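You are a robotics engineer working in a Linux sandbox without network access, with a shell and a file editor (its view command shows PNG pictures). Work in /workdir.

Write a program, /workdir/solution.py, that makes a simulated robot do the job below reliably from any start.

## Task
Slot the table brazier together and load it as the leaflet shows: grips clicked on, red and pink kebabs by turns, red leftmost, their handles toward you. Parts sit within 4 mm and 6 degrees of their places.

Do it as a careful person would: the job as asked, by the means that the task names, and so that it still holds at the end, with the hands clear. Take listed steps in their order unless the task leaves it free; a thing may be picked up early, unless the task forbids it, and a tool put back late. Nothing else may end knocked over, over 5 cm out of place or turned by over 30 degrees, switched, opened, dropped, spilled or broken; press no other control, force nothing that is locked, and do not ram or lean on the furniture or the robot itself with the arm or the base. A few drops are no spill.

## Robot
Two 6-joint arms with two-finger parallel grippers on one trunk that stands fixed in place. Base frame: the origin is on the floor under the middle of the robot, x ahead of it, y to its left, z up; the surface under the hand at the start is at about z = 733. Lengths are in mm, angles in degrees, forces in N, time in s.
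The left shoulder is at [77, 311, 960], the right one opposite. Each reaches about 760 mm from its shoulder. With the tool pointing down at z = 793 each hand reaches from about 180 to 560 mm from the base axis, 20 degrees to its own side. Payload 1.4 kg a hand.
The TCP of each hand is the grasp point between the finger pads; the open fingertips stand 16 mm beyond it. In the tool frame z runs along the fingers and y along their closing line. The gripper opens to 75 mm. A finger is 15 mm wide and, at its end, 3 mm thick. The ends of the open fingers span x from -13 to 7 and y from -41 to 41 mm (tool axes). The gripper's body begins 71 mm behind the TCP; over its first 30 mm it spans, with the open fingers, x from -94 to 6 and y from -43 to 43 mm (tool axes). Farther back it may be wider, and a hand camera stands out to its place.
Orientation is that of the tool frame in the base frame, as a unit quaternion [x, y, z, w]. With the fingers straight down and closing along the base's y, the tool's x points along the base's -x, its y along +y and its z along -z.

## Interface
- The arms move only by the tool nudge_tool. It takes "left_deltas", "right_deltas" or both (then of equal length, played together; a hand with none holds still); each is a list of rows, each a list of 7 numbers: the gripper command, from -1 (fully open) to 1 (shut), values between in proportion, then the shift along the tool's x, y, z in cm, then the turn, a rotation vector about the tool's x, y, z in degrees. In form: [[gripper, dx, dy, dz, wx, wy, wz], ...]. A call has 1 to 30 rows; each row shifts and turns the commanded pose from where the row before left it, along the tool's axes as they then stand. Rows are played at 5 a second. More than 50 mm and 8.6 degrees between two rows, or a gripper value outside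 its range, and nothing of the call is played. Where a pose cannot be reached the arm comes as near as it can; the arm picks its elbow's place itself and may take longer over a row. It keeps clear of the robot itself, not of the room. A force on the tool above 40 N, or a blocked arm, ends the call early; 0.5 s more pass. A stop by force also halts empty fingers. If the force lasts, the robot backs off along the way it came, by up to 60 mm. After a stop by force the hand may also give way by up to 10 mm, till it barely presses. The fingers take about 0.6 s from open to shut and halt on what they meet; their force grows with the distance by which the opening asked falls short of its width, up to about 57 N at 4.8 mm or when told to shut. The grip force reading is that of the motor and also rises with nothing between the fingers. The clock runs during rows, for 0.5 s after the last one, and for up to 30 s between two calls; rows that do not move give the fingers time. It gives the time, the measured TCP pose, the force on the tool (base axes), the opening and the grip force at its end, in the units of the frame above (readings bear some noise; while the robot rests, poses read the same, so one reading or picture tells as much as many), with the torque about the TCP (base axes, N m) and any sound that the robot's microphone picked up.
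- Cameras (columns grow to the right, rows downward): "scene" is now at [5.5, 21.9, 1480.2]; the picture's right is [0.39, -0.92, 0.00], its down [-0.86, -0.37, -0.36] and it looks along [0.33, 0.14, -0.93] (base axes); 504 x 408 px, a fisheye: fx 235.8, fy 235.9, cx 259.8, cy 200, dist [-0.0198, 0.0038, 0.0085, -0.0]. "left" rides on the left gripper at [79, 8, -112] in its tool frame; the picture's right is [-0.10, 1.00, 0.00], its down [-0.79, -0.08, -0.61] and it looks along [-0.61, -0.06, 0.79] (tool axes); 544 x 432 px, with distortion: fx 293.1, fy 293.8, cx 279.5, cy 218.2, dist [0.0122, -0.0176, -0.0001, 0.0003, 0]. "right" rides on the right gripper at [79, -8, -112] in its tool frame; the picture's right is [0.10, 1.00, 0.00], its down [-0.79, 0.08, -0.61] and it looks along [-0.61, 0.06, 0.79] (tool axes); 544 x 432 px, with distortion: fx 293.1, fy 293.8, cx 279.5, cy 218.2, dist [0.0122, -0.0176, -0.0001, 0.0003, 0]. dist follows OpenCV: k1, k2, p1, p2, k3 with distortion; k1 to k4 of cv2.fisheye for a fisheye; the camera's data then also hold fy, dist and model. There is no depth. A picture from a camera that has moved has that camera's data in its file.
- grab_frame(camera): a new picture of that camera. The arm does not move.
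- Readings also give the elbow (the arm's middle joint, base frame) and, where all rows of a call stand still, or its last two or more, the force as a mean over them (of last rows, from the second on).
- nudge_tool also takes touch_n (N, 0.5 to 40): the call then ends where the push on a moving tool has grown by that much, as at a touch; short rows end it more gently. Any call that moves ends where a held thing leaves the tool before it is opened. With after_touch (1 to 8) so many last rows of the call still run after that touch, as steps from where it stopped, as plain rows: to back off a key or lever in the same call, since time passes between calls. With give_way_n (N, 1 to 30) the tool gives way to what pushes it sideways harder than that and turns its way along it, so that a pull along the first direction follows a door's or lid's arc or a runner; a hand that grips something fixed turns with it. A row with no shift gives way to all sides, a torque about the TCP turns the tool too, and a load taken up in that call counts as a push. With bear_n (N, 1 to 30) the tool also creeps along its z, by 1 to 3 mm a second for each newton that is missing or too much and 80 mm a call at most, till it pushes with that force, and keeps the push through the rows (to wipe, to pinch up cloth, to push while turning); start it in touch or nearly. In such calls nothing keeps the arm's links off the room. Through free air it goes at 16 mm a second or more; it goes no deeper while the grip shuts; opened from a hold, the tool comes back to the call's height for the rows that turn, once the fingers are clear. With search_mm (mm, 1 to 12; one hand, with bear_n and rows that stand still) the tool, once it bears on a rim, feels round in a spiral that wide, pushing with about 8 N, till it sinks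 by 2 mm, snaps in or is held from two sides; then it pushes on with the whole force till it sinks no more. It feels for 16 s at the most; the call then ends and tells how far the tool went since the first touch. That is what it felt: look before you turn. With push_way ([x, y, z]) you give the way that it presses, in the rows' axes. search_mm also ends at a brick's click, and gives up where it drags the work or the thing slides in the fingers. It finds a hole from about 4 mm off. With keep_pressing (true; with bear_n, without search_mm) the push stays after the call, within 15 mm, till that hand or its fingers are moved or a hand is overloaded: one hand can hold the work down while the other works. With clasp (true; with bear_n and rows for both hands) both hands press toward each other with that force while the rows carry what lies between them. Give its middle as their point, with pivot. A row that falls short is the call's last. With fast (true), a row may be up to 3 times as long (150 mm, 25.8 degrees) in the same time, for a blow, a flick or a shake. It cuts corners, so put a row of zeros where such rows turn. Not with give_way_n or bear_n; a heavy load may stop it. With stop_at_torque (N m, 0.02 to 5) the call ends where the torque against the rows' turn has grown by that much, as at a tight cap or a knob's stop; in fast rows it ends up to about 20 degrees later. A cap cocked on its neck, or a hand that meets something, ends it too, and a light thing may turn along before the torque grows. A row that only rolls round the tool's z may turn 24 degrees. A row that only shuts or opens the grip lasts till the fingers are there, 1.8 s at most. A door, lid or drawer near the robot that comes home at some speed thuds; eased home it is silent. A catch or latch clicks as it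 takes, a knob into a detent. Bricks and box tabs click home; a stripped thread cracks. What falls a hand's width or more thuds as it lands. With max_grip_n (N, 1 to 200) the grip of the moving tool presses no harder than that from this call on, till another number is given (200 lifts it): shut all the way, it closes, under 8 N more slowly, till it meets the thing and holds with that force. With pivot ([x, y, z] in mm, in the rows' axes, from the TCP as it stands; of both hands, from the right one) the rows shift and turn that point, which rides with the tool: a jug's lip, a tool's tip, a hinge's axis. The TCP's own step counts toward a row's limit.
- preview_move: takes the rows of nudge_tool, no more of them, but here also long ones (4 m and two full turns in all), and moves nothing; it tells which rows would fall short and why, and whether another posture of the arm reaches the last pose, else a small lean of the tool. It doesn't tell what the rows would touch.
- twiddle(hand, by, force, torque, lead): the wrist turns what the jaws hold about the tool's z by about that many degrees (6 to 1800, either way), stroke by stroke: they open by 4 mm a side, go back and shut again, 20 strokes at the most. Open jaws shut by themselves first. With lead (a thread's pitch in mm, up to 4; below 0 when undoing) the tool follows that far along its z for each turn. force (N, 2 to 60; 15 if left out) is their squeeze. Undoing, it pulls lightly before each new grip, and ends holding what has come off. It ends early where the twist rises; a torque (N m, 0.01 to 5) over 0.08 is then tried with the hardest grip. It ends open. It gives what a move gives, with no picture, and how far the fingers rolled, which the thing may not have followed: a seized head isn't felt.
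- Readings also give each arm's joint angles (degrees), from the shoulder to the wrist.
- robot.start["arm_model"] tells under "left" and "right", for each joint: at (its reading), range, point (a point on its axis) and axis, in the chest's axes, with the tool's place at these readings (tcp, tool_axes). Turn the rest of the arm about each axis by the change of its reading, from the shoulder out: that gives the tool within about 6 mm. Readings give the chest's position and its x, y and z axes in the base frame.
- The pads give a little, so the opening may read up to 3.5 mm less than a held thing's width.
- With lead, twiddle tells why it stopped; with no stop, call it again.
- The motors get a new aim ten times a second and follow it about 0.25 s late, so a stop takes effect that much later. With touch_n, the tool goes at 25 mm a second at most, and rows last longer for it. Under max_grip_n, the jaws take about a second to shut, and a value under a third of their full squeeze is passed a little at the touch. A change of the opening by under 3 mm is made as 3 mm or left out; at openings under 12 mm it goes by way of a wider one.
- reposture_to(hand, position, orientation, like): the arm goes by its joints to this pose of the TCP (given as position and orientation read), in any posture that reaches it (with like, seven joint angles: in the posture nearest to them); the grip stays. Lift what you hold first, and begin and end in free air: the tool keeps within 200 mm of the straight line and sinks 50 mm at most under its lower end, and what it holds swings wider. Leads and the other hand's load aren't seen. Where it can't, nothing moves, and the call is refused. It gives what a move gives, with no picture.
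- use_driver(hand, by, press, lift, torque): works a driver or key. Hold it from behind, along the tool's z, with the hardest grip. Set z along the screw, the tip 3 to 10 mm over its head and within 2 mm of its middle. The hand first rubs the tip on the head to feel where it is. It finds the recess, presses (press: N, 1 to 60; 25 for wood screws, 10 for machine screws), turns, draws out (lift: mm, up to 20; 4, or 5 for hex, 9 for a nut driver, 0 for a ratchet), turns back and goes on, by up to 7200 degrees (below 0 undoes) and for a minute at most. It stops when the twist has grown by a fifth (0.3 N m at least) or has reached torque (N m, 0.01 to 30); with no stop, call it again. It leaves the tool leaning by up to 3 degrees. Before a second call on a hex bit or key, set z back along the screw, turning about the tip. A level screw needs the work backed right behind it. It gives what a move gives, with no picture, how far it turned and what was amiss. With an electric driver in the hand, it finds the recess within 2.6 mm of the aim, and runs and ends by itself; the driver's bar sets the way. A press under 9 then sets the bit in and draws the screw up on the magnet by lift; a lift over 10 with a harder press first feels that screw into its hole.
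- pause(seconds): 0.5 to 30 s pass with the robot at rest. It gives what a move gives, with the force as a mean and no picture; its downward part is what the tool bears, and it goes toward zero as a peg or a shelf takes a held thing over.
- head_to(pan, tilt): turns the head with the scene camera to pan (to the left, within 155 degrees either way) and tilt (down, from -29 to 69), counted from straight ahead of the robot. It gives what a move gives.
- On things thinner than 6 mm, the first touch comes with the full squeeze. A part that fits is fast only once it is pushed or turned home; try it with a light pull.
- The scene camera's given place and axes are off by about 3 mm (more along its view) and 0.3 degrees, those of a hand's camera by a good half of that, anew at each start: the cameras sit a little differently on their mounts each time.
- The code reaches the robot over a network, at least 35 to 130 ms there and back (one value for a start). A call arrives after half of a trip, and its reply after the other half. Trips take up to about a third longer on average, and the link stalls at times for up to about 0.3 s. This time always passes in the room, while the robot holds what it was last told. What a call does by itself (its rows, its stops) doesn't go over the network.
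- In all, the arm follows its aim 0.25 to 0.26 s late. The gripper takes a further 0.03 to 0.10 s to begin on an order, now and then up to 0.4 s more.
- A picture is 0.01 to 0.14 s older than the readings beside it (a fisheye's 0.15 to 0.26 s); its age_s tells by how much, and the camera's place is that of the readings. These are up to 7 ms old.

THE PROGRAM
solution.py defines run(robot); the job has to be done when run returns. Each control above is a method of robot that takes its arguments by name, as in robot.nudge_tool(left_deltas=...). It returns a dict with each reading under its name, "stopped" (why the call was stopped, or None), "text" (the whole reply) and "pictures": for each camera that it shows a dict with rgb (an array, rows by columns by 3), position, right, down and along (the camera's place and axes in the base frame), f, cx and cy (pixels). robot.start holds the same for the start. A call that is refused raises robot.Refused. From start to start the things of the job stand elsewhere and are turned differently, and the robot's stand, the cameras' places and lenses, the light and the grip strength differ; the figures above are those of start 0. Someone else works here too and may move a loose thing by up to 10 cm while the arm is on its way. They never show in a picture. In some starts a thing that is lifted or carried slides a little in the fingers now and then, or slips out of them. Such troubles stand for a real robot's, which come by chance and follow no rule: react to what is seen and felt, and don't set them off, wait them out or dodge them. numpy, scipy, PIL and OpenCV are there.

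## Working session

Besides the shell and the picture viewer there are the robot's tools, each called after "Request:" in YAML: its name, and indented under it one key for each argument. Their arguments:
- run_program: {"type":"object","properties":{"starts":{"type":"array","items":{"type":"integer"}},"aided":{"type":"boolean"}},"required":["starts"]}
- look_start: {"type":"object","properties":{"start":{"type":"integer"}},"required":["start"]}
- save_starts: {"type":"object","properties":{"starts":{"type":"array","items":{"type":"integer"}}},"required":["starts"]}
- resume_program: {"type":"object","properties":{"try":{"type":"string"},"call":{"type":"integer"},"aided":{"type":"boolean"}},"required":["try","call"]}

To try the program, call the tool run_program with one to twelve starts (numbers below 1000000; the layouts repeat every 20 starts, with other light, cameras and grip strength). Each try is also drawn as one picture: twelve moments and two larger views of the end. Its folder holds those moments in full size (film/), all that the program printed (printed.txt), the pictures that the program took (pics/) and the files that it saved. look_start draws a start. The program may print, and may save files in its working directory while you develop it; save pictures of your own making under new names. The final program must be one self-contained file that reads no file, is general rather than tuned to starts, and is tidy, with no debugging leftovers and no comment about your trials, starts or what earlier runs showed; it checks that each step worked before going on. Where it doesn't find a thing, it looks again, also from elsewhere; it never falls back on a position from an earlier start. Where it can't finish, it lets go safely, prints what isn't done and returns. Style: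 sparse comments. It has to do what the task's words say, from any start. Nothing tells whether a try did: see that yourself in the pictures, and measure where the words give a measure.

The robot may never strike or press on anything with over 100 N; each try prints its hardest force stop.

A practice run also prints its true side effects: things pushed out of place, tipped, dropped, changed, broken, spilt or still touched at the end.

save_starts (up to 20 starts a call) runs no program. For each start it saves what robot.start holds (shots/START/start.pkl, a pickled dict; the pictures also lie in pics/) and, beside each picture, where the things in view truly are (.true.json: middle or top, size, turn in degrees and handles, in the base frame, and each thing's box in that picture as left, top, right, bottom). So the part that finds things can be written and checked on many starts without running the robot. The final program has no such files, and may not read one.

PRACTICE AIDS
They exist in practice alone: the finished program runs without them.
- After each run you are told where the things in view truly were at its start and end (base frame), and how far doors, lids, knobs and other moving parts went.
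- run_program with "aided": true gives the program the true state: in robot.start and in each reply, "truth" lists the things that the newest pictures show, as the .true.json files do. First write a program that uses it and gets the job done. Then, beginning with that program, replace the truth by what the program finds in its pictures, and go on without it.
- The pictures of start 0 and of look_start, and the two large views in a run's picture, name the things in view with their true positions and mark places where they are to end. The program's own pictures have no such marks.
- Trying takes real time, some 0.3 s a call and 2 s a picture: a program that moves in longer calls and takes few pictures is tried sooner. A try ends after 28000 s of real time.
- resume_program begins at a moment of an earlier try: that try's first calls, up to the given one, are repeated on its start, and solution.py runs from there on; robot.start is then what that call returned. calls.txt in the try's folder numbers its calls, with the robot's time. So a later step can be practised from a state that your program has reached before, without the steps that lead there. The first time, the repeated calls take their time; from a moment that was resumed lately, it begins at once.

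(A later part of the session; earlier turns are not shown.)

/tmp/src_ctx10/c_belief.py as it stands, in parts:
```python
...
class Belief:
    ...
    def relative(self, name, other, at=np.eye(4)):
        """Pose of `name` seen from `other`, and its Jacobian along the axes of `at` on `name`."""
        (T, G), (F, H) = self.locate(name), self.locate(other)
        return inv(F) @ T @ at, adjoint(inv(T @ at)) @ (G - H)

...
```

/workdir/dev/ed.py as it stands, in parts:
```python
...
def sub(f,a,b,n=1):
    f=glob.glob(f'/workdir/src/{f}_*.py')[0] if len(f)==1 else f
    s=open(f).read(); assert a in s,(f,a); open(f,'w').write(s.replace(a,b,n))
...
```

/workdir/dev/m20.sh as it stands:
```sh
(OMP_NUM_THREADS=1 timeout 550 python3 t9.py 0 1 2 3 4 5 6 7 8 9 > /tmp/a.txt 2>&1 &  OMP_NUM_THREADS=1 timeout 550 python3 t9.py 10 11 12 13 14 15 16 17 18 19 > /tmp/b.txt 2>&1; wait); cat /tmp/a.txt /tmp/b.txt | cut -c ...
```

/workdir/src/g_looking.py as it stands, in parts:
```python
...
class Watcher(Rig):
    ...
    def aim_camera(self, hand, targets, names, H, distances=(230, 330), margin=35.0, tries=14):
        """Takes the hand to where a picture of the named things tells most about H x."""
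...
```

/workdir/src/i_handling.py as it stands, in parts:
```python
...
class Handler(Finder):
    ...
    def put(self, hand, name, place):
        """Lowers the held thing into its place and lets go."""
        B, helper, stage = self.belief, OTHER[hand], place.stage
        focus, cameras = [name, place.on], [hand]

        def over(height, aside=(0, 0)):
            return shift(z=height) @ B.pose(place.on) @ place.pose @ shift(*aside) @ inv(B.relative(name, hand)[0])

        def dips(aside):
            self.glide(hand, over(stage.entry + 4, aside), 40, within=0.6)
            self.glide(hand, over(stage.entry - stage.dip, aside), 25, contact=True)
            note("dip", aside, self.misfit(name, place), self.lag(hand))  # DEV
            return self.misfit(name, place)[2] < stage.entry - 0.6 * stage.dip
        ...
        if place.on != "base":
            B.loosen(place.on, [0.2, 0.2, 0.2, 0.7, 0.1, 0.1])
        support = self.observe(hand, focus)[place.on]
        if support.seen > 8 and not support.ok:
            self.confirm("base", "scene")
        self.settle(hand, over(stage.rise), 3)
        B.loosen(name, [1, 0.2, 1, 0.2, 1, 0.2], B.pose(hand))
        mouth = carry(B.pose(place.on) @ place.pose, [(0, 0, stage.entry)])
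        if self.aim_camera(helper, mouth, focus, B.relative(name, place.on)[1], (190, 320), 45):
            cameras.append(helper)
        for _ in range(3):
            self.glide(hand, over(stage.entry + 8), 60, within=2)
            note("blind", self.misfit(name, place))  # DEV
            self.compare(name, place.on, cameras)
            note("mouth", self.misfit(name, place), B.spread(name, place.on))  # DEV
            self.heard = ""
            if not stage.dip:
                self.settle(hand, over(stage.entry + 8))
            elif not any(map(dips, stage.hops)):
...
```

```bash
cd /workdir; cat src/h_grasps.py
```

```text
from g_looking import *  # DEV


# ---------------------------------------------------------------- grasps

X_AXIS, Y_AXIS = np.eye(3)[:2]
GRASP = np.dtype([("pose", float, (4, 4)), ("held", float, (4, 4)), ("style", "U5")] + [
    (field, float) for field in ("cost", "give", "run", "push", "lift", "width", "opening", "force")])
TIP_GAP = 1.5


def span(limit, step):
    return np.arange(-limit, limit + 1, step)


def grasp(pose, held, style, cost, width, opening, give=0.0, run=12.0, push=0.0, lift=40.0, force=200):
    """The tool comes along its z for `run`, to `pose` on the thing and `push` beyond; once lifted, it is at `held`."""
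    return tuple(map(locals().get, GRASP.names))


def pinches(points, closing, leans, bite, width, opening, cost=0.0, style="flat", at=np.eye(4), **more):
    """Tool poses on a thing. The fingertips reach `bite` past a point, or up to `give` less where the table is in
    the way, and lean from the thing's upright about the closing line."""
    rows = []
    for (k, point), y, lean in itertools.product(enumerate(points), (closing, -closing), leans):
        T = at @ frame(np.cross(UP, y), y, -UP, point) @ turn("y", lean) @ shift(z=bite - 16)
        rows.append(grasp(T, T, style, cost + 0.5 * (k > 0), width, opening, **more))
    return rows


def ledge_pinches():
    """Pinches on the ledge of a fallen end plate. Taken askew, the plate turns square to the pads as it lifts."""
    rows = []
    for face, sign, skew, lean in itertools.product((1, -1), (1, -1), span(35, 5), span(45, 15)):
        y, z = sign * UP, -face * Y_AXIS
        square = frame(np.cross(y, z), y, z, (0, face * 9.5, LEDGE - 2))
        T = square @ turn("x", skew) @ turn("y", lean)
        width = 4 * np.cos(skew * DEG) + 12.5 * abs(np.sin(skew * DEG))
        opening = 2 * round(max(width + 9, 19) / 2)
        tips = np.array(list(itertools.product((-5.5, 6.5), (-opening / 2 - 3, opening / 2 + 3), (16,))))
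        depth = ((face * carry(T, tips)[:, 1]).min() - 2) / -(face * T[1, 2])
        push = (opening - width) / 2 * abs(np.tan(skew * DEG)) + 2
        held = square @ turn("y", lean) @ shift(z=-10 - abs(skew) / 10)
        cost = 2 + (skew / 18) ** 2 + (lean / 40) ** 2
        rows.append(grasp(T @ shift(z=depth), held, "skew", cost, 4, opening, push=push, lift=75))
    return rows


def rims(*places):
    return [shift(x, 0, z) @ turn("y", angle) for x, z, angle in places]


FEET = rims((0, 0, 180), (60, 0, 180), (-60, 0, 180))
END_RIMS = rims((90, 15, 90), (-90, 15, -90), (0, TAB_TOP, 0), (46, 95, 0), (-46, 95, 0), (79, 95, 0), (-79, 95, 0))
TEETH = rims(*[(x, 75, 0) for x in span(76, 38)])


def rim_pinches(places):
    """Pinches on the raised rims of a fallen plate, askew like those on a ledge."""
    rows = []
    for rim, skew in itertools.product(places, (22, 29, 36, -22, -29, -36)):
        for square, *_ in pinches([(0, 0, 0)], Y_AXIS, span(40, 20), 14, 3, 20, at=rim):
            T = square @ shift(z=9) @ turn("x", skew) @ shift(z=-9)
            cost = 2.5 + (skew / 20) ** 2 + abs(rim[0, 3]) / 60
            rows.append(grasp(T, square, "skew", cost, 3, 20, run=28, lift=110))
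    return rows


FOOT_PINCHES = [row for rim in FEET for row in pinches([(0, 0, 0)], Y_AXIS, span(40, 20), 24, 3, 24, 1, at=rim)]
GRASPS = dict(
    base=pinches([(x, y, 14) for x in (0, 60, -60) for y in (101, -101)], Y_AXIS, span(20, 10), 3, 3, 22)
    + pinches([(x, 0, 14) for x in (148.5, -148.5)], X_AXIS, span(20, 10), 3, 3, 22),
    end_plate=pinches([(0, 0, 96), (35, 0, 80), (-35, 0, 80)], Y_AXIS, span(50, 10), 8, 3, 24)
    + pinches([(0, 0, 110)], X_AXIS, span(40, 10), 8, 30, 46, 1.5, "edge")
    + FOOT_PINCHES + ledge_pinches() + rim_pinches(FEET + END_RIMS),
    side_plate=pinches([(0, 0, 55), (38, 0, 55), (-38, 0, 55)], Y_AXIS, span(54, 9), 10, 3, 22)
    + FOOT_PINCHES + rim_pinches(FEET + TEETH),
    grate=pinches([(0, 0, 19)], X_AXIS, span(32, 8), 11, 5.5, 28),
    briquette=[row for opening, cost in ((60, 0), (48, 0.8)) for row in pinches(
        [(0, 0, 0), (22, 0, 0), (-22, 0, 0)], Y_AXIS, span(60, 10), 11, 36, opening, cost, "edge", give=7, force=20)]
    + [row for roll, width in ((0, 36), (30, 31), (-30, 31)) for row in pinches(
        [(x, 0, 0) for x in (0, 15, -15, 30, -30)], Y_AXIS, span(40, 20), 1, width, width + 10, 3, "edge",
        turn("x", roll), force=20)],
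    grip=pinches([(0, 0, 16)], Y_AXIS, span(40, 10), 11, 13, 30, give=4)
    + [row for at in turn("x", [90, -90]) for row in
       pinches([(0, 0, 0)], X_AXIS, span(30, 10), 6, 60, 75, 0, "ends", shift(z=10) @ at, give=5)
       + pinches([(0, 0, 0)], Y_AXIS, span(15, 15), 6, 26, 42, 0, "width", shift(z=13) @ at, give=5)]
    + pinches([(0, 0, 0)], X_AXIS, span(40, 10), 8, 60, 75, 2, "ends", shift(z=6) @ turn("x", 180)),
    red_kebab=pinches([(-112, 0, 0), (-125, 0, 0)], Y_AXIS, span(48, 8), 11, 16.5, 32, give=4, force=22)
    + [row for bite, cost in ((9, 4), (1, 5)) for row in pinches(
        [(-20, 0, 0), (-41, 0, 0)], Y_AXIS, span(48, 12), bite, 28, 40, cost, "edge", force=6)],
    # Mince dents under any grip that could hold the skewer level by its handle.
    pink_kebab=[row for roll, bite, cost in ((0, 11, 0), (0, 6, 1.2), (10, 6, 2), (-10, 6, 2), (0, 1, 5))
                for row in pinches([(-20, 0, 0), (-41, 0, 0)], Y_AXIS, span(48, 8), bite, 23, 32, cost, "edge",
                                   turn("x", roll), give=max(bite - 5, 0), force=4)])


@functools.lru_cache
def sound_grasps(kind):
    def sound(g):
        hand, own = hand_shape("left", g.opening), carry(inv(g.pose @ shift(z=g.push)), SHAPES[kind].skin)
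        body = inside(hand, own[own[:, 2] < -67]).min(initial=9)
        return body > 1 and inside(SHAPES[kind], carry(g.pose, hand.skin)).min() > 0.2

    choices = np.array(GRASPS[kind], GRASP).view(np.recarray)
    return choices[list(map(sound, choices))]


def grasps(kind):
    """The grasps in which the open hand keeps clear of the thing itself."""
    return sound_grasps(kind).copy()


def lowest(hand, tools, openings):
    """Height over the table of the open hand's lowest corner."""
    out = np.zeros(len(tools))
    for size in set(openings):
        out[openings == size] = carry(tools[openings == size], hand_shape(hand, size).corners)[..., 2].min(-1)
    return out - TABLE


def grasps_at(hand, kind, T):
    """The grasps on a thing at T that its support leaves room for."""
    choices = grasps(kind)
    tools = T @ choices.pose
    height = carry(T, SHAPES[kind].corners)[:, 2].min() - TABLE
    support = height * (height > 2) * (choices.give > 0)
    back = np.maximum(support + TIP_GAP - lowest(hand, tools, choices.opening), 0) / np.maximum(-tools[:, 2, 2], 1e-3)
    choices.cost[(choices.style == "skew") & (T[2, 2] > 0.9)] = np.inf
    choices.cost += np.where((back <= choices.give) & (tools[:, 2, 2] < -0.3), 0.2 * back, np.inf)
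    retreat = shift(z=-np.minimum(back, choices.give))
    choices.pose, choices.held = choices.pose @ retreat, choices.held @ retreat
    return choices


def grounded(shape, T):
    return shift(z=TABLE - carry(T, shape.corners)[..., 2].min(-1)) @ T


def settled(shape, T):
    """The pose that a thing left nearly upright on the table rocks into."""
    return grounded(shape, shift(*T[:3, 3]) @ turn("z", heading(T)) if T[2, 2] > 0.9 else T)


def headroom(belief, name, T, tools):
    """The lift that brings the fingertips clear of the thing's top."""
    return carry(T, belief.shape(name).corners)[:, 2].max() - carry(tools, [(0, 0, 16)])[..., 0, 2] + 15


def tilt(tools):
    return np.arccos(np.clip(-tools[..., 2, 2], -1, 1)) / DEG


def awkwardness(belief, hand, tools, lifted, least=2.5):
    """Cost of working with the tool in these poses; infinite out of reach."""
    spare = np.minimum(belief.solve(hand, tools)[1], belief.solve(hand, lifted)[1])
    clear = body_room(carry(tools, [(86, 0, -119)]))[..., 0] > 12
    return np.where(clear & (spare > least), (tilt(tools) / 40) ** 2 + 8 / np.maximum(spare, 1), np.inf)


def rate(belief, hand, name, T, choices, rise=0.0, least=2.5):
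    """Cost of each grasp while the thing is at T; infinite where it cannot be done."""
    tools = T @ choices.pose
    lifted = shift(z=np.maximum(headroom(belief, name, T, tools), np.maximum(choices.lift, rise))) @ tools
    cost = awkwardness(belief, hand, tools @ shift(z=choices.push), lifted @ shift(z=choices.push), least)
    possible = np.isfinite(cost + choices.cost) & (lowest(hand, tools, choices.opening) > 0)
    cost[~possible] = np.inf
    ignore = [name, OTHER[hand]] + ["tray"] * ("kebab" in name)
    for size in set(choices.opening[possible]):
        k = np.flatnonzero((choices.opening == size) & possible)
        poses = np.array([tools[k], lifted[k], tools[k] @ shift(z=-choices.run[k])][:2 + (choices.run[k].max() > 12)])
        room = clearance(belief, hand, poses, size, ignore, {}, 12, 12).min(0)
        cost[k] += np.where(room > least - 0.5, 0.2 * (12 - room), np.inf)
    return cost


def straddles(belief, names, tools, openings):
    """Whether a rim of one of the named things would come between the fingertips."""
    tips = np.column_stack(grid((-5.5, 6.5), np.linspace(-0.55, 0.55, 25), 16))
    tips = np.einsum("nij,npj->npi", tools[:, :3, :3], tips * (1 + np.outer(openings - 1, Y_AXIS))[:, None])
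    return distance_to(belief, names, tips + tools[:, None, :3, 3] + 2 * UP, 5).min(1) < 0


def burden(belief, name, others):
    """Cost for other things that lie in the way of lifting this one."""
    lifted = carry(shift(z=np.arange(8, 60, 2.5)) @ belief.pose(name), belief.shape(name).skin)
    return min((distance_to(belief, set(others) - {name}, lifted, 5) < 0).sum() / 4, 20)


def taking_costs(giver, hold, local, choices, costs):
    """Adds to the costs of the other hand's grasps for nearness to a hand that holds the thing at `local`."""
    costs = np.array(costs)
    for size in set(choices.opening[np.isfinite(costs)]):
        k = np.flatnonzero((choices.opening == size) & np.isfinite(costs))
        tools = local @ choices.pose[k] @ shift(z=[[0], [-25], [-50]])
        points = carry(tools, hand_shape(OTHER[giver], size).skin)
        apart = np.min([inside(hand_shape(giver, w), points).min((0, 2)) for w in (hold.width, hold.opening)], 0)
        costs[k] += np.where(apart > 7.5, 30 / np.maximum(apart, 1), np.inf)
    return costs
```

```bash
cd /workdir/dev; time bash m20.sh
```

```text
0 [484.1  69.8] 2 L_L0 LR1 L0 L1 L0 L0 L1 RL0 RL1 R0 R1 R2 R0 R1 R2  calls 316 pics 89 16s
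1 [467.2 -65.8] 0 R_R_R_R_L0 LR1 L0 L1 L0 R0 R1 R0 LR1 R0 R1 R2 R0 R1 R2  calls 352 pics 95 30s
2 [454.  22.] -1 L0 LR1 L0 L1 L0 L0 R1 RL0 R1 R0 R1 R2 R0 R1 R2  calls 282 pics 83 16s
3 [497.6  75.2] 5 L_L0 LR1 L0 L1 L0 L0 L1 RL0 R_LR1 R0 R1 R2 R0 R1 R2  calls 340 pics 93 19s
4 [480.8  82.4] 4 R_L0 LR1 L0 L1 L0 L0 L1 R_RL0 R_LR1 L0 R1 R2 R0 R1 R2  calls 353 pics 97 26s
5 [475.2  13.2] -1 R_L0 LR1 L0 L1 L0 L0 R1 RL0 RL1 R0 R1 R2 R0 R1 R2  calls 323 pics 89 20s
6 [488.  82.] -1 L0 LR1 L0 L1 L0 L0 L1 RL0 RL1 L0 R1 R2 R0 R1 R2  calls 302 pics 87 16s
7 [469.2 121.4] 12 L_L_L0 L1 L0 L1 L0 L0 L_L1 L_RL0 R_LR1 L0 R1 R2 R0 R1 R2  calls 354 pics 99 34s
8 [487.5  15.9] 2 R_L0 LR1 L0 L1 L0 L0 R1 RL0 LR1 R0 R1 R2 R0 R1 R2  calls 305 pics 89 18s
9 [483.6  47.4] 2 R_L_R_L0 LR1 L0 L1 L0 L0 R1 RL0 RL_R1 R0 R1 R2 R0 R1 R2  calls 364 pics 99 28s
10 [463.5  87.9] 2 L_L0 L1 L0 L1 L0 L0 L1 RL0 LR1 L0 R1 R2 R0 R1 R2  calls 292 pics 85 17s
11 [496.8  77.4] 5 L_L_L0 LR1 L0 L1 L0 L0 L1 L0 LR1 R0 R1 R2 R0 R1 R2  calls 318 pics 89 25s
12 [425.9  25.1] 12 L_L_L0 LR1 L0 L1 L0 L0 R1 RL0 R_LR1 R0 R1 R2 R0 R1 R2  calls 324 pics 95 24s
13 [483.8  76.2] 4 L_L0 LR1 L0 L1 L0 L0 L1 L0 R_LR1 R0 R1 R2 R0 R1 R2  calls 311 pics 89 20s
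14 [500.3  85.8] 7 L_L0 L1 L0 L1 L0 L0 L1 L0 RL1 L0 R1 R2 R0 R1 R2  calls 305 pics 81 15s
15 [492.4  60. ] 13 L_L_L_L0 LR1 L0 L1 L0 L0 L1 RL0 R1 R0 R1 R2 R0 R1 R2  calls 351 pics 89 20s
16 [491.4  64.7] 11 R_L_LRL0 LR1 L0 L1 L0 L0 L1 L0 R1 R0 R1 R2 R0 R1 R2  calls 339 pics 93 25s
17 [491.  90.] 4 LRL0 LR1 L0 L1 L0 L0 L1 R_RL0 R_LR1 L0 R1 R2 R0 R1 R2  calls 361 pics 103 22s
18 [465.5  10.4] -1 L_R_L_L_R_L0 LR1 L0 L1 L0 L0 R1 RL0 R1 R0 R1 R2 R0 R1 R2  calls 359 pics 99 37s
19 [487.2  42.7] 2 R_L_L0 LR1 L0 L1 L0 L0 R1 RL0 R1 R0 R1 R2 R0 R1 R2  calls 323 pics 89 24s
real	3m51.384s
user	7m27.298s
sys	0m3.894s
```

```bash
cd /workdir; cp -r src bak/src_ctx14a; cat src/f_motion.py; cat dev/driver.py
```

```text
from e_search import *  # DEV


# ---------------------------------------------------------------- motion

class Setback(Exception):
    """A step did not work out; the job looks again and retries."""


class Lost(Setback):
    """A thing is not where it was believed to be."""

    def __init__(self, name):
        super().__init__(f"lost sight of {name}")
        self.name = name


PARKED = dict(left=np.array([56.0, -25, 28, 80, 0, 0]), right=np.array([-42.0, -25, 28, 80, 0, 0]))
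JOINT_FRICTION = np.array([0.03, 0.24, 0.08, 0.22, 0.24, 0.26])
JOINT_GIVE = np.array([0.17, 0.17, 0.17, 4.0, 4.0, 4.0])


def inside(shape, points, reach=60.0):
    """Distance of points from a shape, both in its frame; exact only below `reach`."""
    flat = points.reshape(-1, 3).astype(np.float32)
    out = np.full(len(flat), reach, np.float32)
    near = np.flatnonzero(((flat > shape.corners.min(0) - reach) & (flat < shape.corners.max(0) + reach)).all(1))
    if len(near):
        planes, ends, flat = shape.planes.astype(np.float32), np.cumsum(shape.counts), flat[near].T
        heights = [(planes[a:b, :3] @ flat + planes[a:b, 3:]).max(0) for a, b in zip(ends - shape.counts, ends)]
        out[near] = np.minimum(np.min(heights, 0), reach)
    return out.reshape(points.shape[:-1])


def distance_to(belief, names, points, reach=60.0):
    flat = points.reshape(-1, 3).astype(np.float32)
    low, high, out = flat.min(0), flat.max(0), np.full(len(flat), reach, np.float32)
    for name in names:
        T, s = belief.pose(name), belief.shape(name)
        middle = carry(T, [s.middle])[0]
        if norm(middle - np.clip(middle, low, high)) < s.radius + reach:
            T = inv(T).astype(np.float32)
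            out = np.minimum(out, inside(s, flat @ T[:3, :3].T + T[:3, 3], reach))
    return out.reshape(points.shape[:-1])


def body_room(points):
    """Distance of points from the robot's trunk, deck and shoulders, less the margin that the arms keep."""
    x, y, z = np.moveaxis(points, -1, 0)
    deck = np.max([x - DECK[0] - 12, np.abs(y) - DECK[1] - 12, z - DECK[2] + 8], 0)
    return np.min([np.hypot(x + 10, y) - 90, deck, np.maximum(np.hypot(x - 75, np.abs(y) - 300) - 54, z - 1000)], 0)


def clearance(belief, hand, tools, opening=None, ignore=(), loads=None, reach=40.0, sink=0.0):
    """Least distance of the hand, its arm and what it holds from everything else, for each tool pose."""
    if loads is None:
        loads = {name: belief.relative(name, hand)[0] for name in belief.held(hand)}
    shape = hand_shape(hand, round(belief.opening[hand] if opening is None else opening))
    skin = np.vstack([shape.skin] + [carry(T, belief.shape(name).skin) for name, T in loads.items()])
    points = carry(tools, skin)
    names = [n for n in list(belief.things) + [OTHER[hand]] if n not in ignore and n not in loads]
    sparse, own = points[..., ::5, :], arm_spheres(hand, tools)
    as_read = carry(forward(hand, belief.solve(hand, tools)[0]), np.vstack([shape.corners, skin[::7]]))
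    gaps = [distance_to(belief, names, points, reach), points[..., 2] - belief.floor + sink * (skin[:, 2] > -20),
            body_room(as_read), body_room(own[..., 6:, :]) - ARM_RADII[6:] + 10,
            sparse[..., 1] - belief.fence[0], belief.fence[1] - sparse[..., 1], own[..., 1] - ARM_RADII - belief.fence[0],
            distance_to(belief, names, own, reach + 55) - ARM_RADII, own[..., 2] - ARM_RADII - TABLE,
            norm(sparse[..., None, :] - own[..., None, :2, :]).min(-1) - 35]
    if reach < 20:
        theirs = np.vstack([carry(belief.pose(name), belief.shape(name).skin) for name in names])
        theirs = theirs[norm(theirs[:, None] - tools[..., :3, 3].reshape(-1, 3)[::7]).min(1) < 200]
        gaps += [inside(shape, carry(inv(tools), theirs), reach)] * (len(theirs) > 0)
    if OTHER[hand] not in ignore:
        other = arm_spheres(OTHER[hand], belief.pose(OTHER[hand]))
        gaps += [(norm(sparse[..., None, :] - other) - ARM_RADII).min(-1),
                 (norm(own[..., None, :] - other) - ARM_RADII - ARM_RADII[:, None]).min(-1)]
    return np.min([g.min(-1) for g in gaps], 0)


def effort(hand, a, b):
    """Roughly the seconds that a move between two sets of joint angles takes."""
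    A, B = forward(hand, a), forward(hand, b)
    return np.maximum(norm(A[..., :3, 3] - B[..., :3, 3]) / 200, norm(a - b) / 45)


def plan_path(belief, hand, goal, margin=22.0):
    """Motor angles from here to the goal by a lazy roadmap search, or None."""
    start = belief.joints[hand]
    ends = belief.true_tool(hand, np.array([start, goal]))
    room = clearance(belief, hand, ends)

    def free(joints):
        tools = belief.true_tool(hand, joints)
        away = norm(tools[:, None, :3, 3] - ends[:, :3, 3])
        needed = np.minimum(margin, (room - 2.5 + 0.12 * away).min(1))
        return clearance(belief, hand, tools, reach=margin + 5) >= needed

    def joined(a, b):
        path = np.linspace(a, b, int(effort(hand, a, b) * 12) + 3)[1:-1]
        return free(path[::3]).all() and free(path).all()

    if joined(start, goal):
        return [goal]
    rng = np.random.default_rng(1)
    for count in (60, 250):
        share = np.r_[np.zeros(4), np.ones(4), np.clip(rng.uniform(-0.2, 1.2, count), 0, 1)]
        offsets = np.c_[rng.normal(-20, 50, count), rng.normal(0, 50, count), rng.uniform(0, 220, count)]
        offsets = np.vstack([np.outer([30, 60, 100, 150] * 2, UP), offsets])
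        tilts = np.vstack([np.zeros((8, 6)), np.c_[np.zeros((count, 3)), rng.normal(0, count / 15 + 8, (count, 3))]])
        tools = shift(*offsets.T) @ belief.true_tool(hand, start + share[:, None] * (goal - start)) @ from_vector(tilts)
        nodes, spare = belief.solve(hand, tools)
        nodes = nodes[spare > 2]
        nodes = np.vstack([start, goal, nodes[free(nodes)] if len(nodes) else nodes])
        cost = effort(hand, nodes[:, None], nodes[None]) + 0.3
        cost[0, 1] = cost[1, 0] = np.inf
        checked = set()
        while len(checked) < 150:
            length, before = dijkstra(np.where(np.isfinite(cost), cost, 0), indices=1, return_predecessors=True)
            if not np.isfinite(length[0]):
                break
            route = [0]
            while route[-1] != 1:
                route.append(before[route[-1]])
            for i, j in zip(route, route[1:]):
                if (i, j) not in checked:
                    checked.add((i, j))
                    if not joined(nodes[i], nodes[j]):
                        cost[i, j] = cost[j, i] = np.inf
                        break
            else:
                return list(nodes[route[1:]])
    return None


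class Rig:
    """The robot's arms and cameras, tied to the belief."""

    def __init__(self, robot):
        self.robot, self.belief, self.heard = robot, Belief(), ""
        self.tool, self.lens, self.aim, self.command, self.drag, self.trim, self.asked = ({} for _ in range(7))
        self.take(robot.start)
        for camera, picture in robot.start["pictures"].items():
            self.mount(camera, picture)
        for hand in HANDS:
            self.aim[hand] = self.command[hand] = self.belief.joints[hand]
            self.drag[hand], self.trim[hand], self.asked[hand] = np.zeros(6), np.zeros(6), 75.0

    def take(self, reply):
        self.reply = reply
        self.heard += str(reply.get("heard") or "")
        for hand in HANDS:
            T = shift(*reply[hand + "_position"])
            T[:3, :3] = Rotation.from_quat(reply[hand + "_orientation"]).as_matrix()
            self.tool[hand] = T
            self.belief.read(hand, T, reply[hand + "_grip_width"])
        return reply

    def mount(self, camera, picture):
        C = frame(picture["right"], picture["down"], picture["along"], picture["position"])
        C[:3, :3] = Rotation.from_matrix(C[:3, :3]).as_matrix()
        if camera in HANDS:
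            C = inv(self.tool[camera]) @ C
            if norm(C[:3, 3] - CAMERA_PLACE[camera]) < 4:
                C[:3, 3] = CAMERA_PLACE[camera]
        self.belief.mounts[camera], self.lens[camera] = C, View(camera, picture)

    def picture(self, camera):
        picture = self.robot.grab_frame(camera=camera)["pictures"][camera]
        if camera not in HANDS:
            self.mount(camera, picture)
        return View(camera, picture)

    def play(self, hand, commands, **options):
        """Sends the steps between commanded motor angles as rows. Returns why the move was stopped, or None."""
        far, angle = gap(forward(hand, commands[:-1]), forward(hand, commands[1:]))
        counts = np.maximum(far / 47, angle / 8).astype(int) + 1
        pieces = [np.linspace(a, b, n, False) for a, b, n in zip(commands, commands[1:], counts)]
        poses = forward(hand, np.vstack(pieces + [commands[-1]]))
        steps = to_vector(inv(poses[:-1]) @ poses[1:]) * (0.1, 0.1, 0.1, 1, 1, 1)
        rows = np.c_[np.full(len(steps), 1 - self.asked[hand] / 37.5), steps].tolist()
        for k in range(0, len(rows), 30):
            try:
                reply = self.take(self.robot.nudge_tool(**{hand + "_deltas": rows[k:k + 30]}, **options))
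                stopped = reply["stopped"] or "out of reach" * ("out of reach" in reply["text"])
            except self.robot.Refused:
                stopped = "refused"
            if stopped:
                self.take_over(hand)
                return stopped
        return None

    def take_over(self, hand):
        """Goes on from where the robot itself has left the hand."""
        self.aim[hand] = self.belief.joints[hand]
        self.command[hand] = self.aim[hand] + self.lead(hand, self.aim[hand]) + self.drag[hand]

    def lead(self, hand, joints):
        """What the command needs beyond the motor angles to bear the load."""
        return self.trim[hand] - JOINT_GIVE * self.belief.torques(hand, joints, links=False)

    def follow(self, hand, path, speed=220.0, contact=False, **options):
        """Moves through motor angles, leading each joint by its friction. In contact the lag is kept."""
        knots = [self.aim[hand]] + list(path)
        dense = np.vstack([np.linspace(a, b, 30)[k > 0:] for k, (a, b) in enumerate(zip(knots, knots[1:]))])
        tools = forward(hand, dense)
        far, angle = gap(tools[:-1], tools[1:])
        rows = np.r_[0, np.cumsum(np.maximum(far / (speed / 5), angle / min(7.0, speed / 15)) + 1e-6)]
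        steps = np.ones(int(rows[-1]) + 1)
        if len(steps) > 2:
            steps = np.r_[0.5, steps, 0.4]
        marks = np.r_[0, np.cumsum(steps), steps.sum()] * rows[-1] / steps.sum()
        joints = np.column_stack([np.interp(marks, rows, column) for column in dense.T])
        drags = [self.drag[hand]]
        for step in np.diff(joints, axis=0):
            drags.append(np.clip(drags[-1] + 4 * step, -JOINT_FRICTION, JOINT_FRICTION))
        commands = joints + drags + self.lead(hand, joints)
        commands[0] = self.command[hand]
        commands[1:] = np.clip(commands[1:], *LIMITS)
        self.aim[hand], self.drag[hand], self.command[hand] = joints[-1], drags[-1], commands[-1]
        stopped = self.play(hand, commands, **options)
        if not contact and not stopped:
            miss = 0.75 * (self.aim[hand] - self.belief.joints[hand])
            self.aim[hand] = self.aim[hand] - miss
            if self.belief.held(hand):
                self.trim[hand] = self.trim[hand] + miss
            else:
                self.command[hand] = self.command[hand] - miss
        return stopped

    def relax(self, hand):
        """Ends all pushing and bearing, so that the hand stays put when it lets go."""
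        self.aim[hand], self.trim[hand], self.drag[hand] = self.belief.joints[hand], np.zeros(6), np.zeros(6)
        self.play(hand, np.linspace(self.command[hand], self.aim[hand], 4))
        self.command[hand] = self.aim[hand]

    def lag(self, hand):
        """How far the tool stands from where it was sent."""
        return self.tool[hand][:3, 3] - forward(hand, self.aim[hand])[:3, 3]

    def settle(self, hand, T, within=1.2, tries=3):
        """Takes out what the soft joints leave between the tool and T."""
        for _ in range(tries):
            A = self.belief.pose(hand)
            if max(norm((A - T)[:3, 3] * (1, 1, 0.5)), 2 * gap(A, T)[1]) < within:
                break
            if self.follow(hand, [self.belief.solve(hand, T)[0]], 60):
                raise Setback("the hand met something")

    def travel(self, hand, goal, margin=22.0):
        """Free move around everything, to motor angles."""
        if norm(goal - self.belief.joints[hand]) < 0.3:
            return
        path = plan_path(self.belief, hand, goal, margin)
        if path is None:
            raise Setback("no way there")
        if self.follow(hand, path, 150 if self.belief.held(hand) else 220):
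            raise Setback("the move was stopped")
        if gap(self.tool[hand], forward(hand, goal))[0] > 20:
            raise Setback("the arm fell short")

    def go(self, hand, T, margin=22.0):
        goal, spare = self.belief.solve(hand, T)
        if spare < 0:
            raise Setback("out of reach")
        self.travel(hand, goal, margin)

    def park(self, hand):
        if norm(PARKED[hand] - self.belief.joints[hand]) > 4:
            self.travel(hand, PARKED[hand])

    def glide(self, hand, T, speed=80.0, within=None, **options):
        """Straight move. Returns why it was stopped, or None."""
        A = self.belief.true_tool(hand, self.aim[hand])
        step = to_vector(inv(A) @ T)
        shares = np.linspace(0, 1, int(norm(step[:3]) / 15 + norm(step[3:]) / 6) + 2)[1:]
        path, spare = self.belief.solve(hand, A @ from_vector(shares[:, None] * step))
        if spare.min() < -1.5:
            raise Setback("out of reach")
        stopped = self.follow(hand, path, speed, **options)
        if within and not stopped:
            self.settle(hand, T, within)
        return stopped

    def jaws(self, hand, opening, force=200):
        self.asked[hand] = float(np.clip(opening, 0, 75))
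        self.play(hand, np.zeros((2, 6)), max_grip_n=force)
        return self.belief.opening[hand]
import sys,os; sys.path[:0]=['/workdir/src','/workdir/dev']
import traceback
from j_job import *
from hook import *
notes(); watch(Watcher)
RESUME=None
STEPS=999
DROPS={}
class Dev(Job):
    steps=0; doom=None; tested=set(); dice=np.random.default_rng(int(os.getcwd().split('start')[-1])+1000*int(os.getcwd().split('/')[-1][:3]))
    def step(s):
        checkpoint(s,' '.join(map(short,list(s.placed)[-1:]))+f" clock {s.reply['clock']:.0f} "+(errs(s.belief,s.robot.truth) if s.robot.truth else ''))
        Dev.steps+=1
        if Dev.steps>STEPS: raise KeyboardInterrupt
        return Job.step(s)
    def seize(s,hand,name,g):
        Dev.doom=None; Job.seize(s,hand,name,g)
        if name not in Dev.tested and Dev.dice.random()<DROPS.get(KINDS[name],0):
            Dev.doom=30. if Dev.dice.random()<0.3 else Dev.dice.uniform(80,380)
        Dev.tested.add(name)
    def play(s,hand,commands,**o):
        B=s.belief
        if Dev.doom is not None and B.held(hand) and commands.any():
            P=forward(hand,commands); way=np.r_[0,np.cumsum(gap(P[:-1],P[1:])[0])]
            if way[-1]>Dev.doom:
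                k=int(np.searchsorted(way,Dev.doom)); Dev.doom=None
                Job.play(s,hand,commands[:k+1],**o); s.command[hand]=commands[k]; s.aim[hand]=B.joints[hand]
                log('    DROP',B.held(hand),centre(B,B.held(hand)[0]))
                s.jaws(hand,min(75,B.opening[hand]+30)); s.jaws(hand,0,6)
                return 'the held thing left the tool'
            Dev.doom-=way[-1]
        return Job.play(s,hand,commands,**o)
def run(robot):
    R=Dev(Recorder(robot))
    if RESUME: restore(R,*RESUME)
    try: R.work()
    except KeyboardInterrupt: pass
    except Exception: log(traceback.format_exc())
    checkpoint(R,'end')
```

```bash
cd /workdir; cat dev/t9.py; cat dev/mock.py | head -80; cat dev/ed.py; cat dev/build.py
```

```text
# whole job on the kinematic mock
from mock import *
import i_handling,j_job
from j_job import *
D=truths(); V='-v' in sys.argv
class Fake(Job):
    def observe(s,c,focus=(),extra=3): s.pics+=1; return {n:SimpleNamespace(ok=True,moved=False,seen=99,quality=1,step=0) for n in focus}
    def close_on(s,hand,name,g):
        s.robot.w[hand]=g.width; s.asked[hand]=g.width; s.grasp[hand]=g; s.belief.put(name,s.belief.things[name].kind,inv(g.held),[.1]*6,hand); s.story+=hand[0].upper(); return True
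    def lead(s,hand,j): return j*0
    def aim_camera(s,*a,**k): return False
    view=None
    def check(s): pass
    def press(s,h): return True
    def let_go(s,hand,name,parent=None):
        Job.let_go(s,hand,name,parent)
        if parent: s.belief.things[name].local=s.belief.relative(s._place.on,'base')[0]@s._place.pose; s.story+=f'{s._place.spot[1]} '
        else: s.story+='_'
    def put(s,hand,name,place): s._place=place; Job.put(s,hand,name,place)
if V: i_handling.note=j_job.note=lambda *a:print('>>',*a) if a[0] in('choose','put','relay','slide') else None
for s in [int(a) for a in sys.argv[1:] if a[0]!='-']:
    R=Fake(Mock(s)); B=R.belief; truth_things(B,D[s]); R.pics=0; R.story=''; t=time.time(); R.calibrated=set(HANDS); R.inspected=set(B.things)
    try:
        for k in HANDS: R.park(k)
        for k in range(70):
            if R.step(): break
        else: R.story+='LOOP'
    except Exception as e:
        R.story+=f' !!{e!r}'
        if V:
            from t12 import why
            P=next(filter(None,map(R.places,STAGES))); k=P[0].stage.kind
            for h in HANDS:
                for n in R.at_hand(k):
                    if not B.things[n].parent: print('pick',n); why(B,h,n,B.pose(n),grasps_at(h,k,B.pose(n)),top=3)
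                for p in P: print('seat'); why(B,h,n,B.pose('base')@p.pose,grasps(k),p.stage.rise,4)
    print(s,B.pose('base')[:2,3],round(wrap(heading(B.pose('base'))-90,180)),R.story,f'calls {R.robot.n} pics {R.pics} {time.time()-t:.0f}s',flush=True)
# kinematic stand-in for the robot: rows are played exactly, pictures are not looked at
from hook import *
import hook,re
def truths():
    D={}
    for l in open('/workdir/truths.txt'):
        if l.startswith('---'): cur=int(l.split()[1]); D[cur]=[]; continue
        m=re.match(r'\s+(.*?) \[(.*?)\] \[(.*?)\] (\S+) (\S+)',l)
        D[cur].append(dict(name=m[1],centre=eval(m[2]),size=eval(m[3]),yaw=float(m[4]),tilt=float(m[5])))
    return D
class Mock:
    Refused=RuntimeError
    def __init__(s,start):
        s.start=pickle.load(open(f'/workdir/shots/{start}/start.pkl','rb')); s.n=0; s.rows=0
        s.T={h:tool_of(s.start,h) for h in HANDS}; s.w={h:75. for h in HANDS}; s.width=lambda h:0
    def reply(s):
        r=dict(stopped=None,text='',clock=s.rows/5)
        for h in HANDS:
            r.update({h+'_position':s.T[h][:3,3].copy(),h+'_orientation':Rotation.from_matrix(s.T[h][:3,:3]).as_quat(),h+'_grip_width':s.w[h],h+'_wrist_force':[0,0,0],h+'_gripper_force':0})
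        return r
    def nudge_tool(s,**kw):
        s.n+=1
        for h in HANDS:
            for r in kw.get(h+'_deltas',[]):
                v=np.array(r[1:])*(10,10,10,1,1,1); assert norm(v[:3])<=50 and norm(v[3:])<=8.6,v
                s.T[h]=s.T[h]@from_vector(v); s.w[h]=max((1-r[0])*37.5,s.width(h)); s.rows+=1
        return s.reply()
    def head_to(s,**kw): s.n+=1; return s.reply()
    def pause(s,**kw): s.n+=1; return s.reply()
import glob
def sub(f,a,b,n=1):
    f=glob.glob(f'/workdir/src/{f}_*.py')[0] if len(f)==1 else f
    s=open(f).read(); assert a in s,(f,a); open(f,'w').write(s.replace(a,b,n))
def between(f,a,b,new):
    "replaces from the start of a up to (not including) b"
    f=glob.glob(f'/workdir/src/{f}_*.py')[0] if len(f)==1 else f
    s=open(f).read(); i=s.index(a); j=s.index(b,i) if b else len(s); open(f,'w').write(s[:i]+new+s[j:])
import glob,re
parts=[]
for f in sorted(glob.glob('/workdir/src/?_*.py')):
    parts.append('\n'.join(l for l in open(f).read().split('\n') if '# DEV' not in l).strip('\n'))
s='\n\n\n'.join(parts)+'\n'
open('/workdir/solution.py','w').write(s)
compile(s,'solution.py','exec')
print(len(s.split('\n')),'lines; long:',[i+1 for i,l in enumerate(s.split('\n')) if len(l)>120], re.findall(r'\bnote\(|FILLS|GRIPS',s))
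```

```bash
cd /workdir/dev; python3 - <<'EOF'
from ed import *
sub('i','''        if self.aim_camera(helper, mouth, focus, B.relative(name, place.on)[1], (190, 320), 45):
            cameras.append(helper)
''','''        H = B.relative(name, place.on)[1]
        posted = any(self.aim_camera(helper, mouth, focus, H, (190, far), margin)
                     for far, margin in ((320, 45), (380, 45), (380, 34)))
        cameras = [hand, helper if posted else "scene"]
''')
sub('i','''        focus, cameras = [name, place.on], [hand]
''','''        focus = [name, place.on]
''')
EOF
grep -n "cameras" ../src/i_handling.py; python3 lg.py 046_start50 | tail -60 | cut -c1-220
```

```text
24:    def confirm(self, name, *cameras):
26:        if not any(shows(self.observe(camera, [name])[name]) for camera in cameras):
181:    def compare(self, name, other, cameras):
184:        for camera in cameras:
219:        cameras = [hand, helper if posted else "scene"]
223:            self.compare(name, place.on, cameras)
252:        self.confirm(name, *cameras[::-1], "scene")
CK 463 p2 clock 783 t=862
  choose ('right', 'pink_kebab1') edge [-23.3 0. 7.4 0. 156. 0. ] 4.2
  at grasp [-0. -0.2 -0. ]
  closed 22.3 [0.5 1.2 -0.6 -0.1 0.1 0.1]
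  in hand 22.2 [-1.8 0.3 6.8 -0.9 -1.8 0.9]
CK 472 p2 clock 795 p1:12/0 t=873
  put pink_kebab1 right ('pink_kebab', 1) [3.5]
  blind [0.7 0.6 16.9 0. 0.1 -0.2]
  mouth [-5.3 0.9 19.7 -1.3 2.3 0.6] [0.3 0.4 0.3 1.7 0.2 0.4]
  down [0.7 0.3 -2.4 -0. -0.2 0.2] [0.6 0.2 -1. ]
  placed [1.1 0. 0.1 -0.7 0. 0.1]
CK 484 p1 clock 816 t=903
  choose ('right', 'pink_kebab3') edge [-48.4 0. 6.7 0. 132. 0. ] 6.9
  at grasp [-1.8 0. -1.6]
  closed 23.2 [-1. -0.3 -0.2 0.1 -0.2 0.3]
  in hand 23.2 [-4.2 0. 2.8 0.5 1.7 0.1]
CK 495 p1 clock 834 t=918
  put pink_kebab3 right ('pink_kebab', 2) [inf]
  relay [245. 189.3 744.4 -0.1 -0. 83.9] [6.9 6.8 6.9 7. 6.9 7.6 7. 7. ] 6.74013331560839
  !! f_motion.Setback: the move was stopped carry_on:296 relay:279 lower:167 go:265 travel:257
  fallen pink_kebab3 [292.1 -11.1 952.7] 3 [307. 20. 957. 9. -4. 66.] 0.24 [365. -109. 757. -0. 0. -24.] 0.67 [365. -109. 758. -0. 0. -23.] 0.65 [365. -109. 758. -0. -0. -2
CK 511 p1 clock 880 p3:6/16 t=968
  choose ('left', 'pink_kebab3') edge [-48.4 0. 6.7 0. 132. 0. ] 7.8
  at grasp [-0.1 -0.2 -0.5]
  closed 23.1 [0.1 1.2 -0.2 -0.4 0.3 0. ]
  in hand 21.1 [-2.5 0.1 1. 1.7 11.1 0.5]
CK 519 p1 clock 893 p3:17/47 t=980
  put pink_kebab3 left ('pink_kebab', 2) [inf]
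  !! f_motion.Setback: no spot to leave pink_kebab3 for another grasp carry_on:296 relay:277
  !! f_motion.Setback: the move was stopped __enter__:141 keeping_high:206 park:269 travel:257
  fallen pink_kebab3 [390.3 284.1 969.4] 3 [418. 293. 948. 2. 30. 13.] 0.31 [487. 310. 746. -1. -0. 9.] 0.78
CK 535 p1 clock 932 t=1019
  choose ('left', 'pink_kebab3') edge [-48.4 0. 6.7 0. 132. 0. ] 7.1
  at grasp [0.3 0.4 0.3]
  closed 19.3 [1.5 0.1 -1.3 0.1 0.2 -0.1]
  in hand 19.5 [-3.8 -0.3 5.4 -0.3 -1.7 -0.8]
CK 543 p1 clock 943 t=1030
  put pink_kebab3 left ('pink_kebab', 2) [3.9]
  blind [-0.8 1.6 15.7 0.3 -0.1 0.3]
  mouth [-8. 1.7 14.9 0.3 0.1 0.5] [0.4 0.8 0.8 1.6 0.4 0.4]
  down [0.4 -0.5 -0.7 -0. 0. 0.1] [0.5 -0.6 0.8]
  placed [-0.3 -0.3 -0.2 -0.5 0.1 -0.1]
CK 555 p3 clock 963 t=1059
  check red_kebab1 18 0.96 [-0.4 -0.6 -0. -1.6 0.1 -0.3]
  check red_kebab3 17 0.96 [-0. -0. 0.1 -2.2 0. -0.2]
  check pink_kebab1 18 0.98 [0.4 0. 0.1 -3.5 -0.1 0. ]
  check pink_kebab2 17 0.96 [0.4 0.3 0.1 -1.8 -0.3 0.1]
  check grip1 12 0.81 [0.2 0.7 0. -0.8 -0.1 0.2]
  check grip2 12 0.85 [0.1 0.1 0.5 -0. -0.1 -0.4]
  check red_kebab2 17 0.94 [0.1 0.5 0.3 -0.4 -0. -0. ]
  check pink_kebab3 21 0.93 [-0.1 -0.6 -0.2 0.1 -0.1 -0.4]
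  check red_kebab1 18 0.88 [-0.6 -0.5 0. -1.7 0.3 -0.3]
  check red_kebab3 19 0.82 [-0.2 -0.2 0.2 -2. 0.1 -0.3]
  check pink_kebab1 19 0.74 [-0. -0. 0.3 -3.4 -0. 0. ]
  check pink_kebab2 19 0.92 [0.1 0.2 0.1 -1.5 -0. 0.2]
  check grip1 11 0.77 [0.3 0.7 -0. -0.8 -0.1 0.2]
  check grip2 14 0.73 [-0.7 -0.1 0.1 -0. -0.1 -0.4]
  check red_kebab2 19 0.93 [-0. 0.5 0.5 -0.2 0.1 0.1]
  check pink_kebab3 18 0.79 [-0.3 -0.6 -0.1 0.3 -0. -0.5]
CK 561 end t=1071
```

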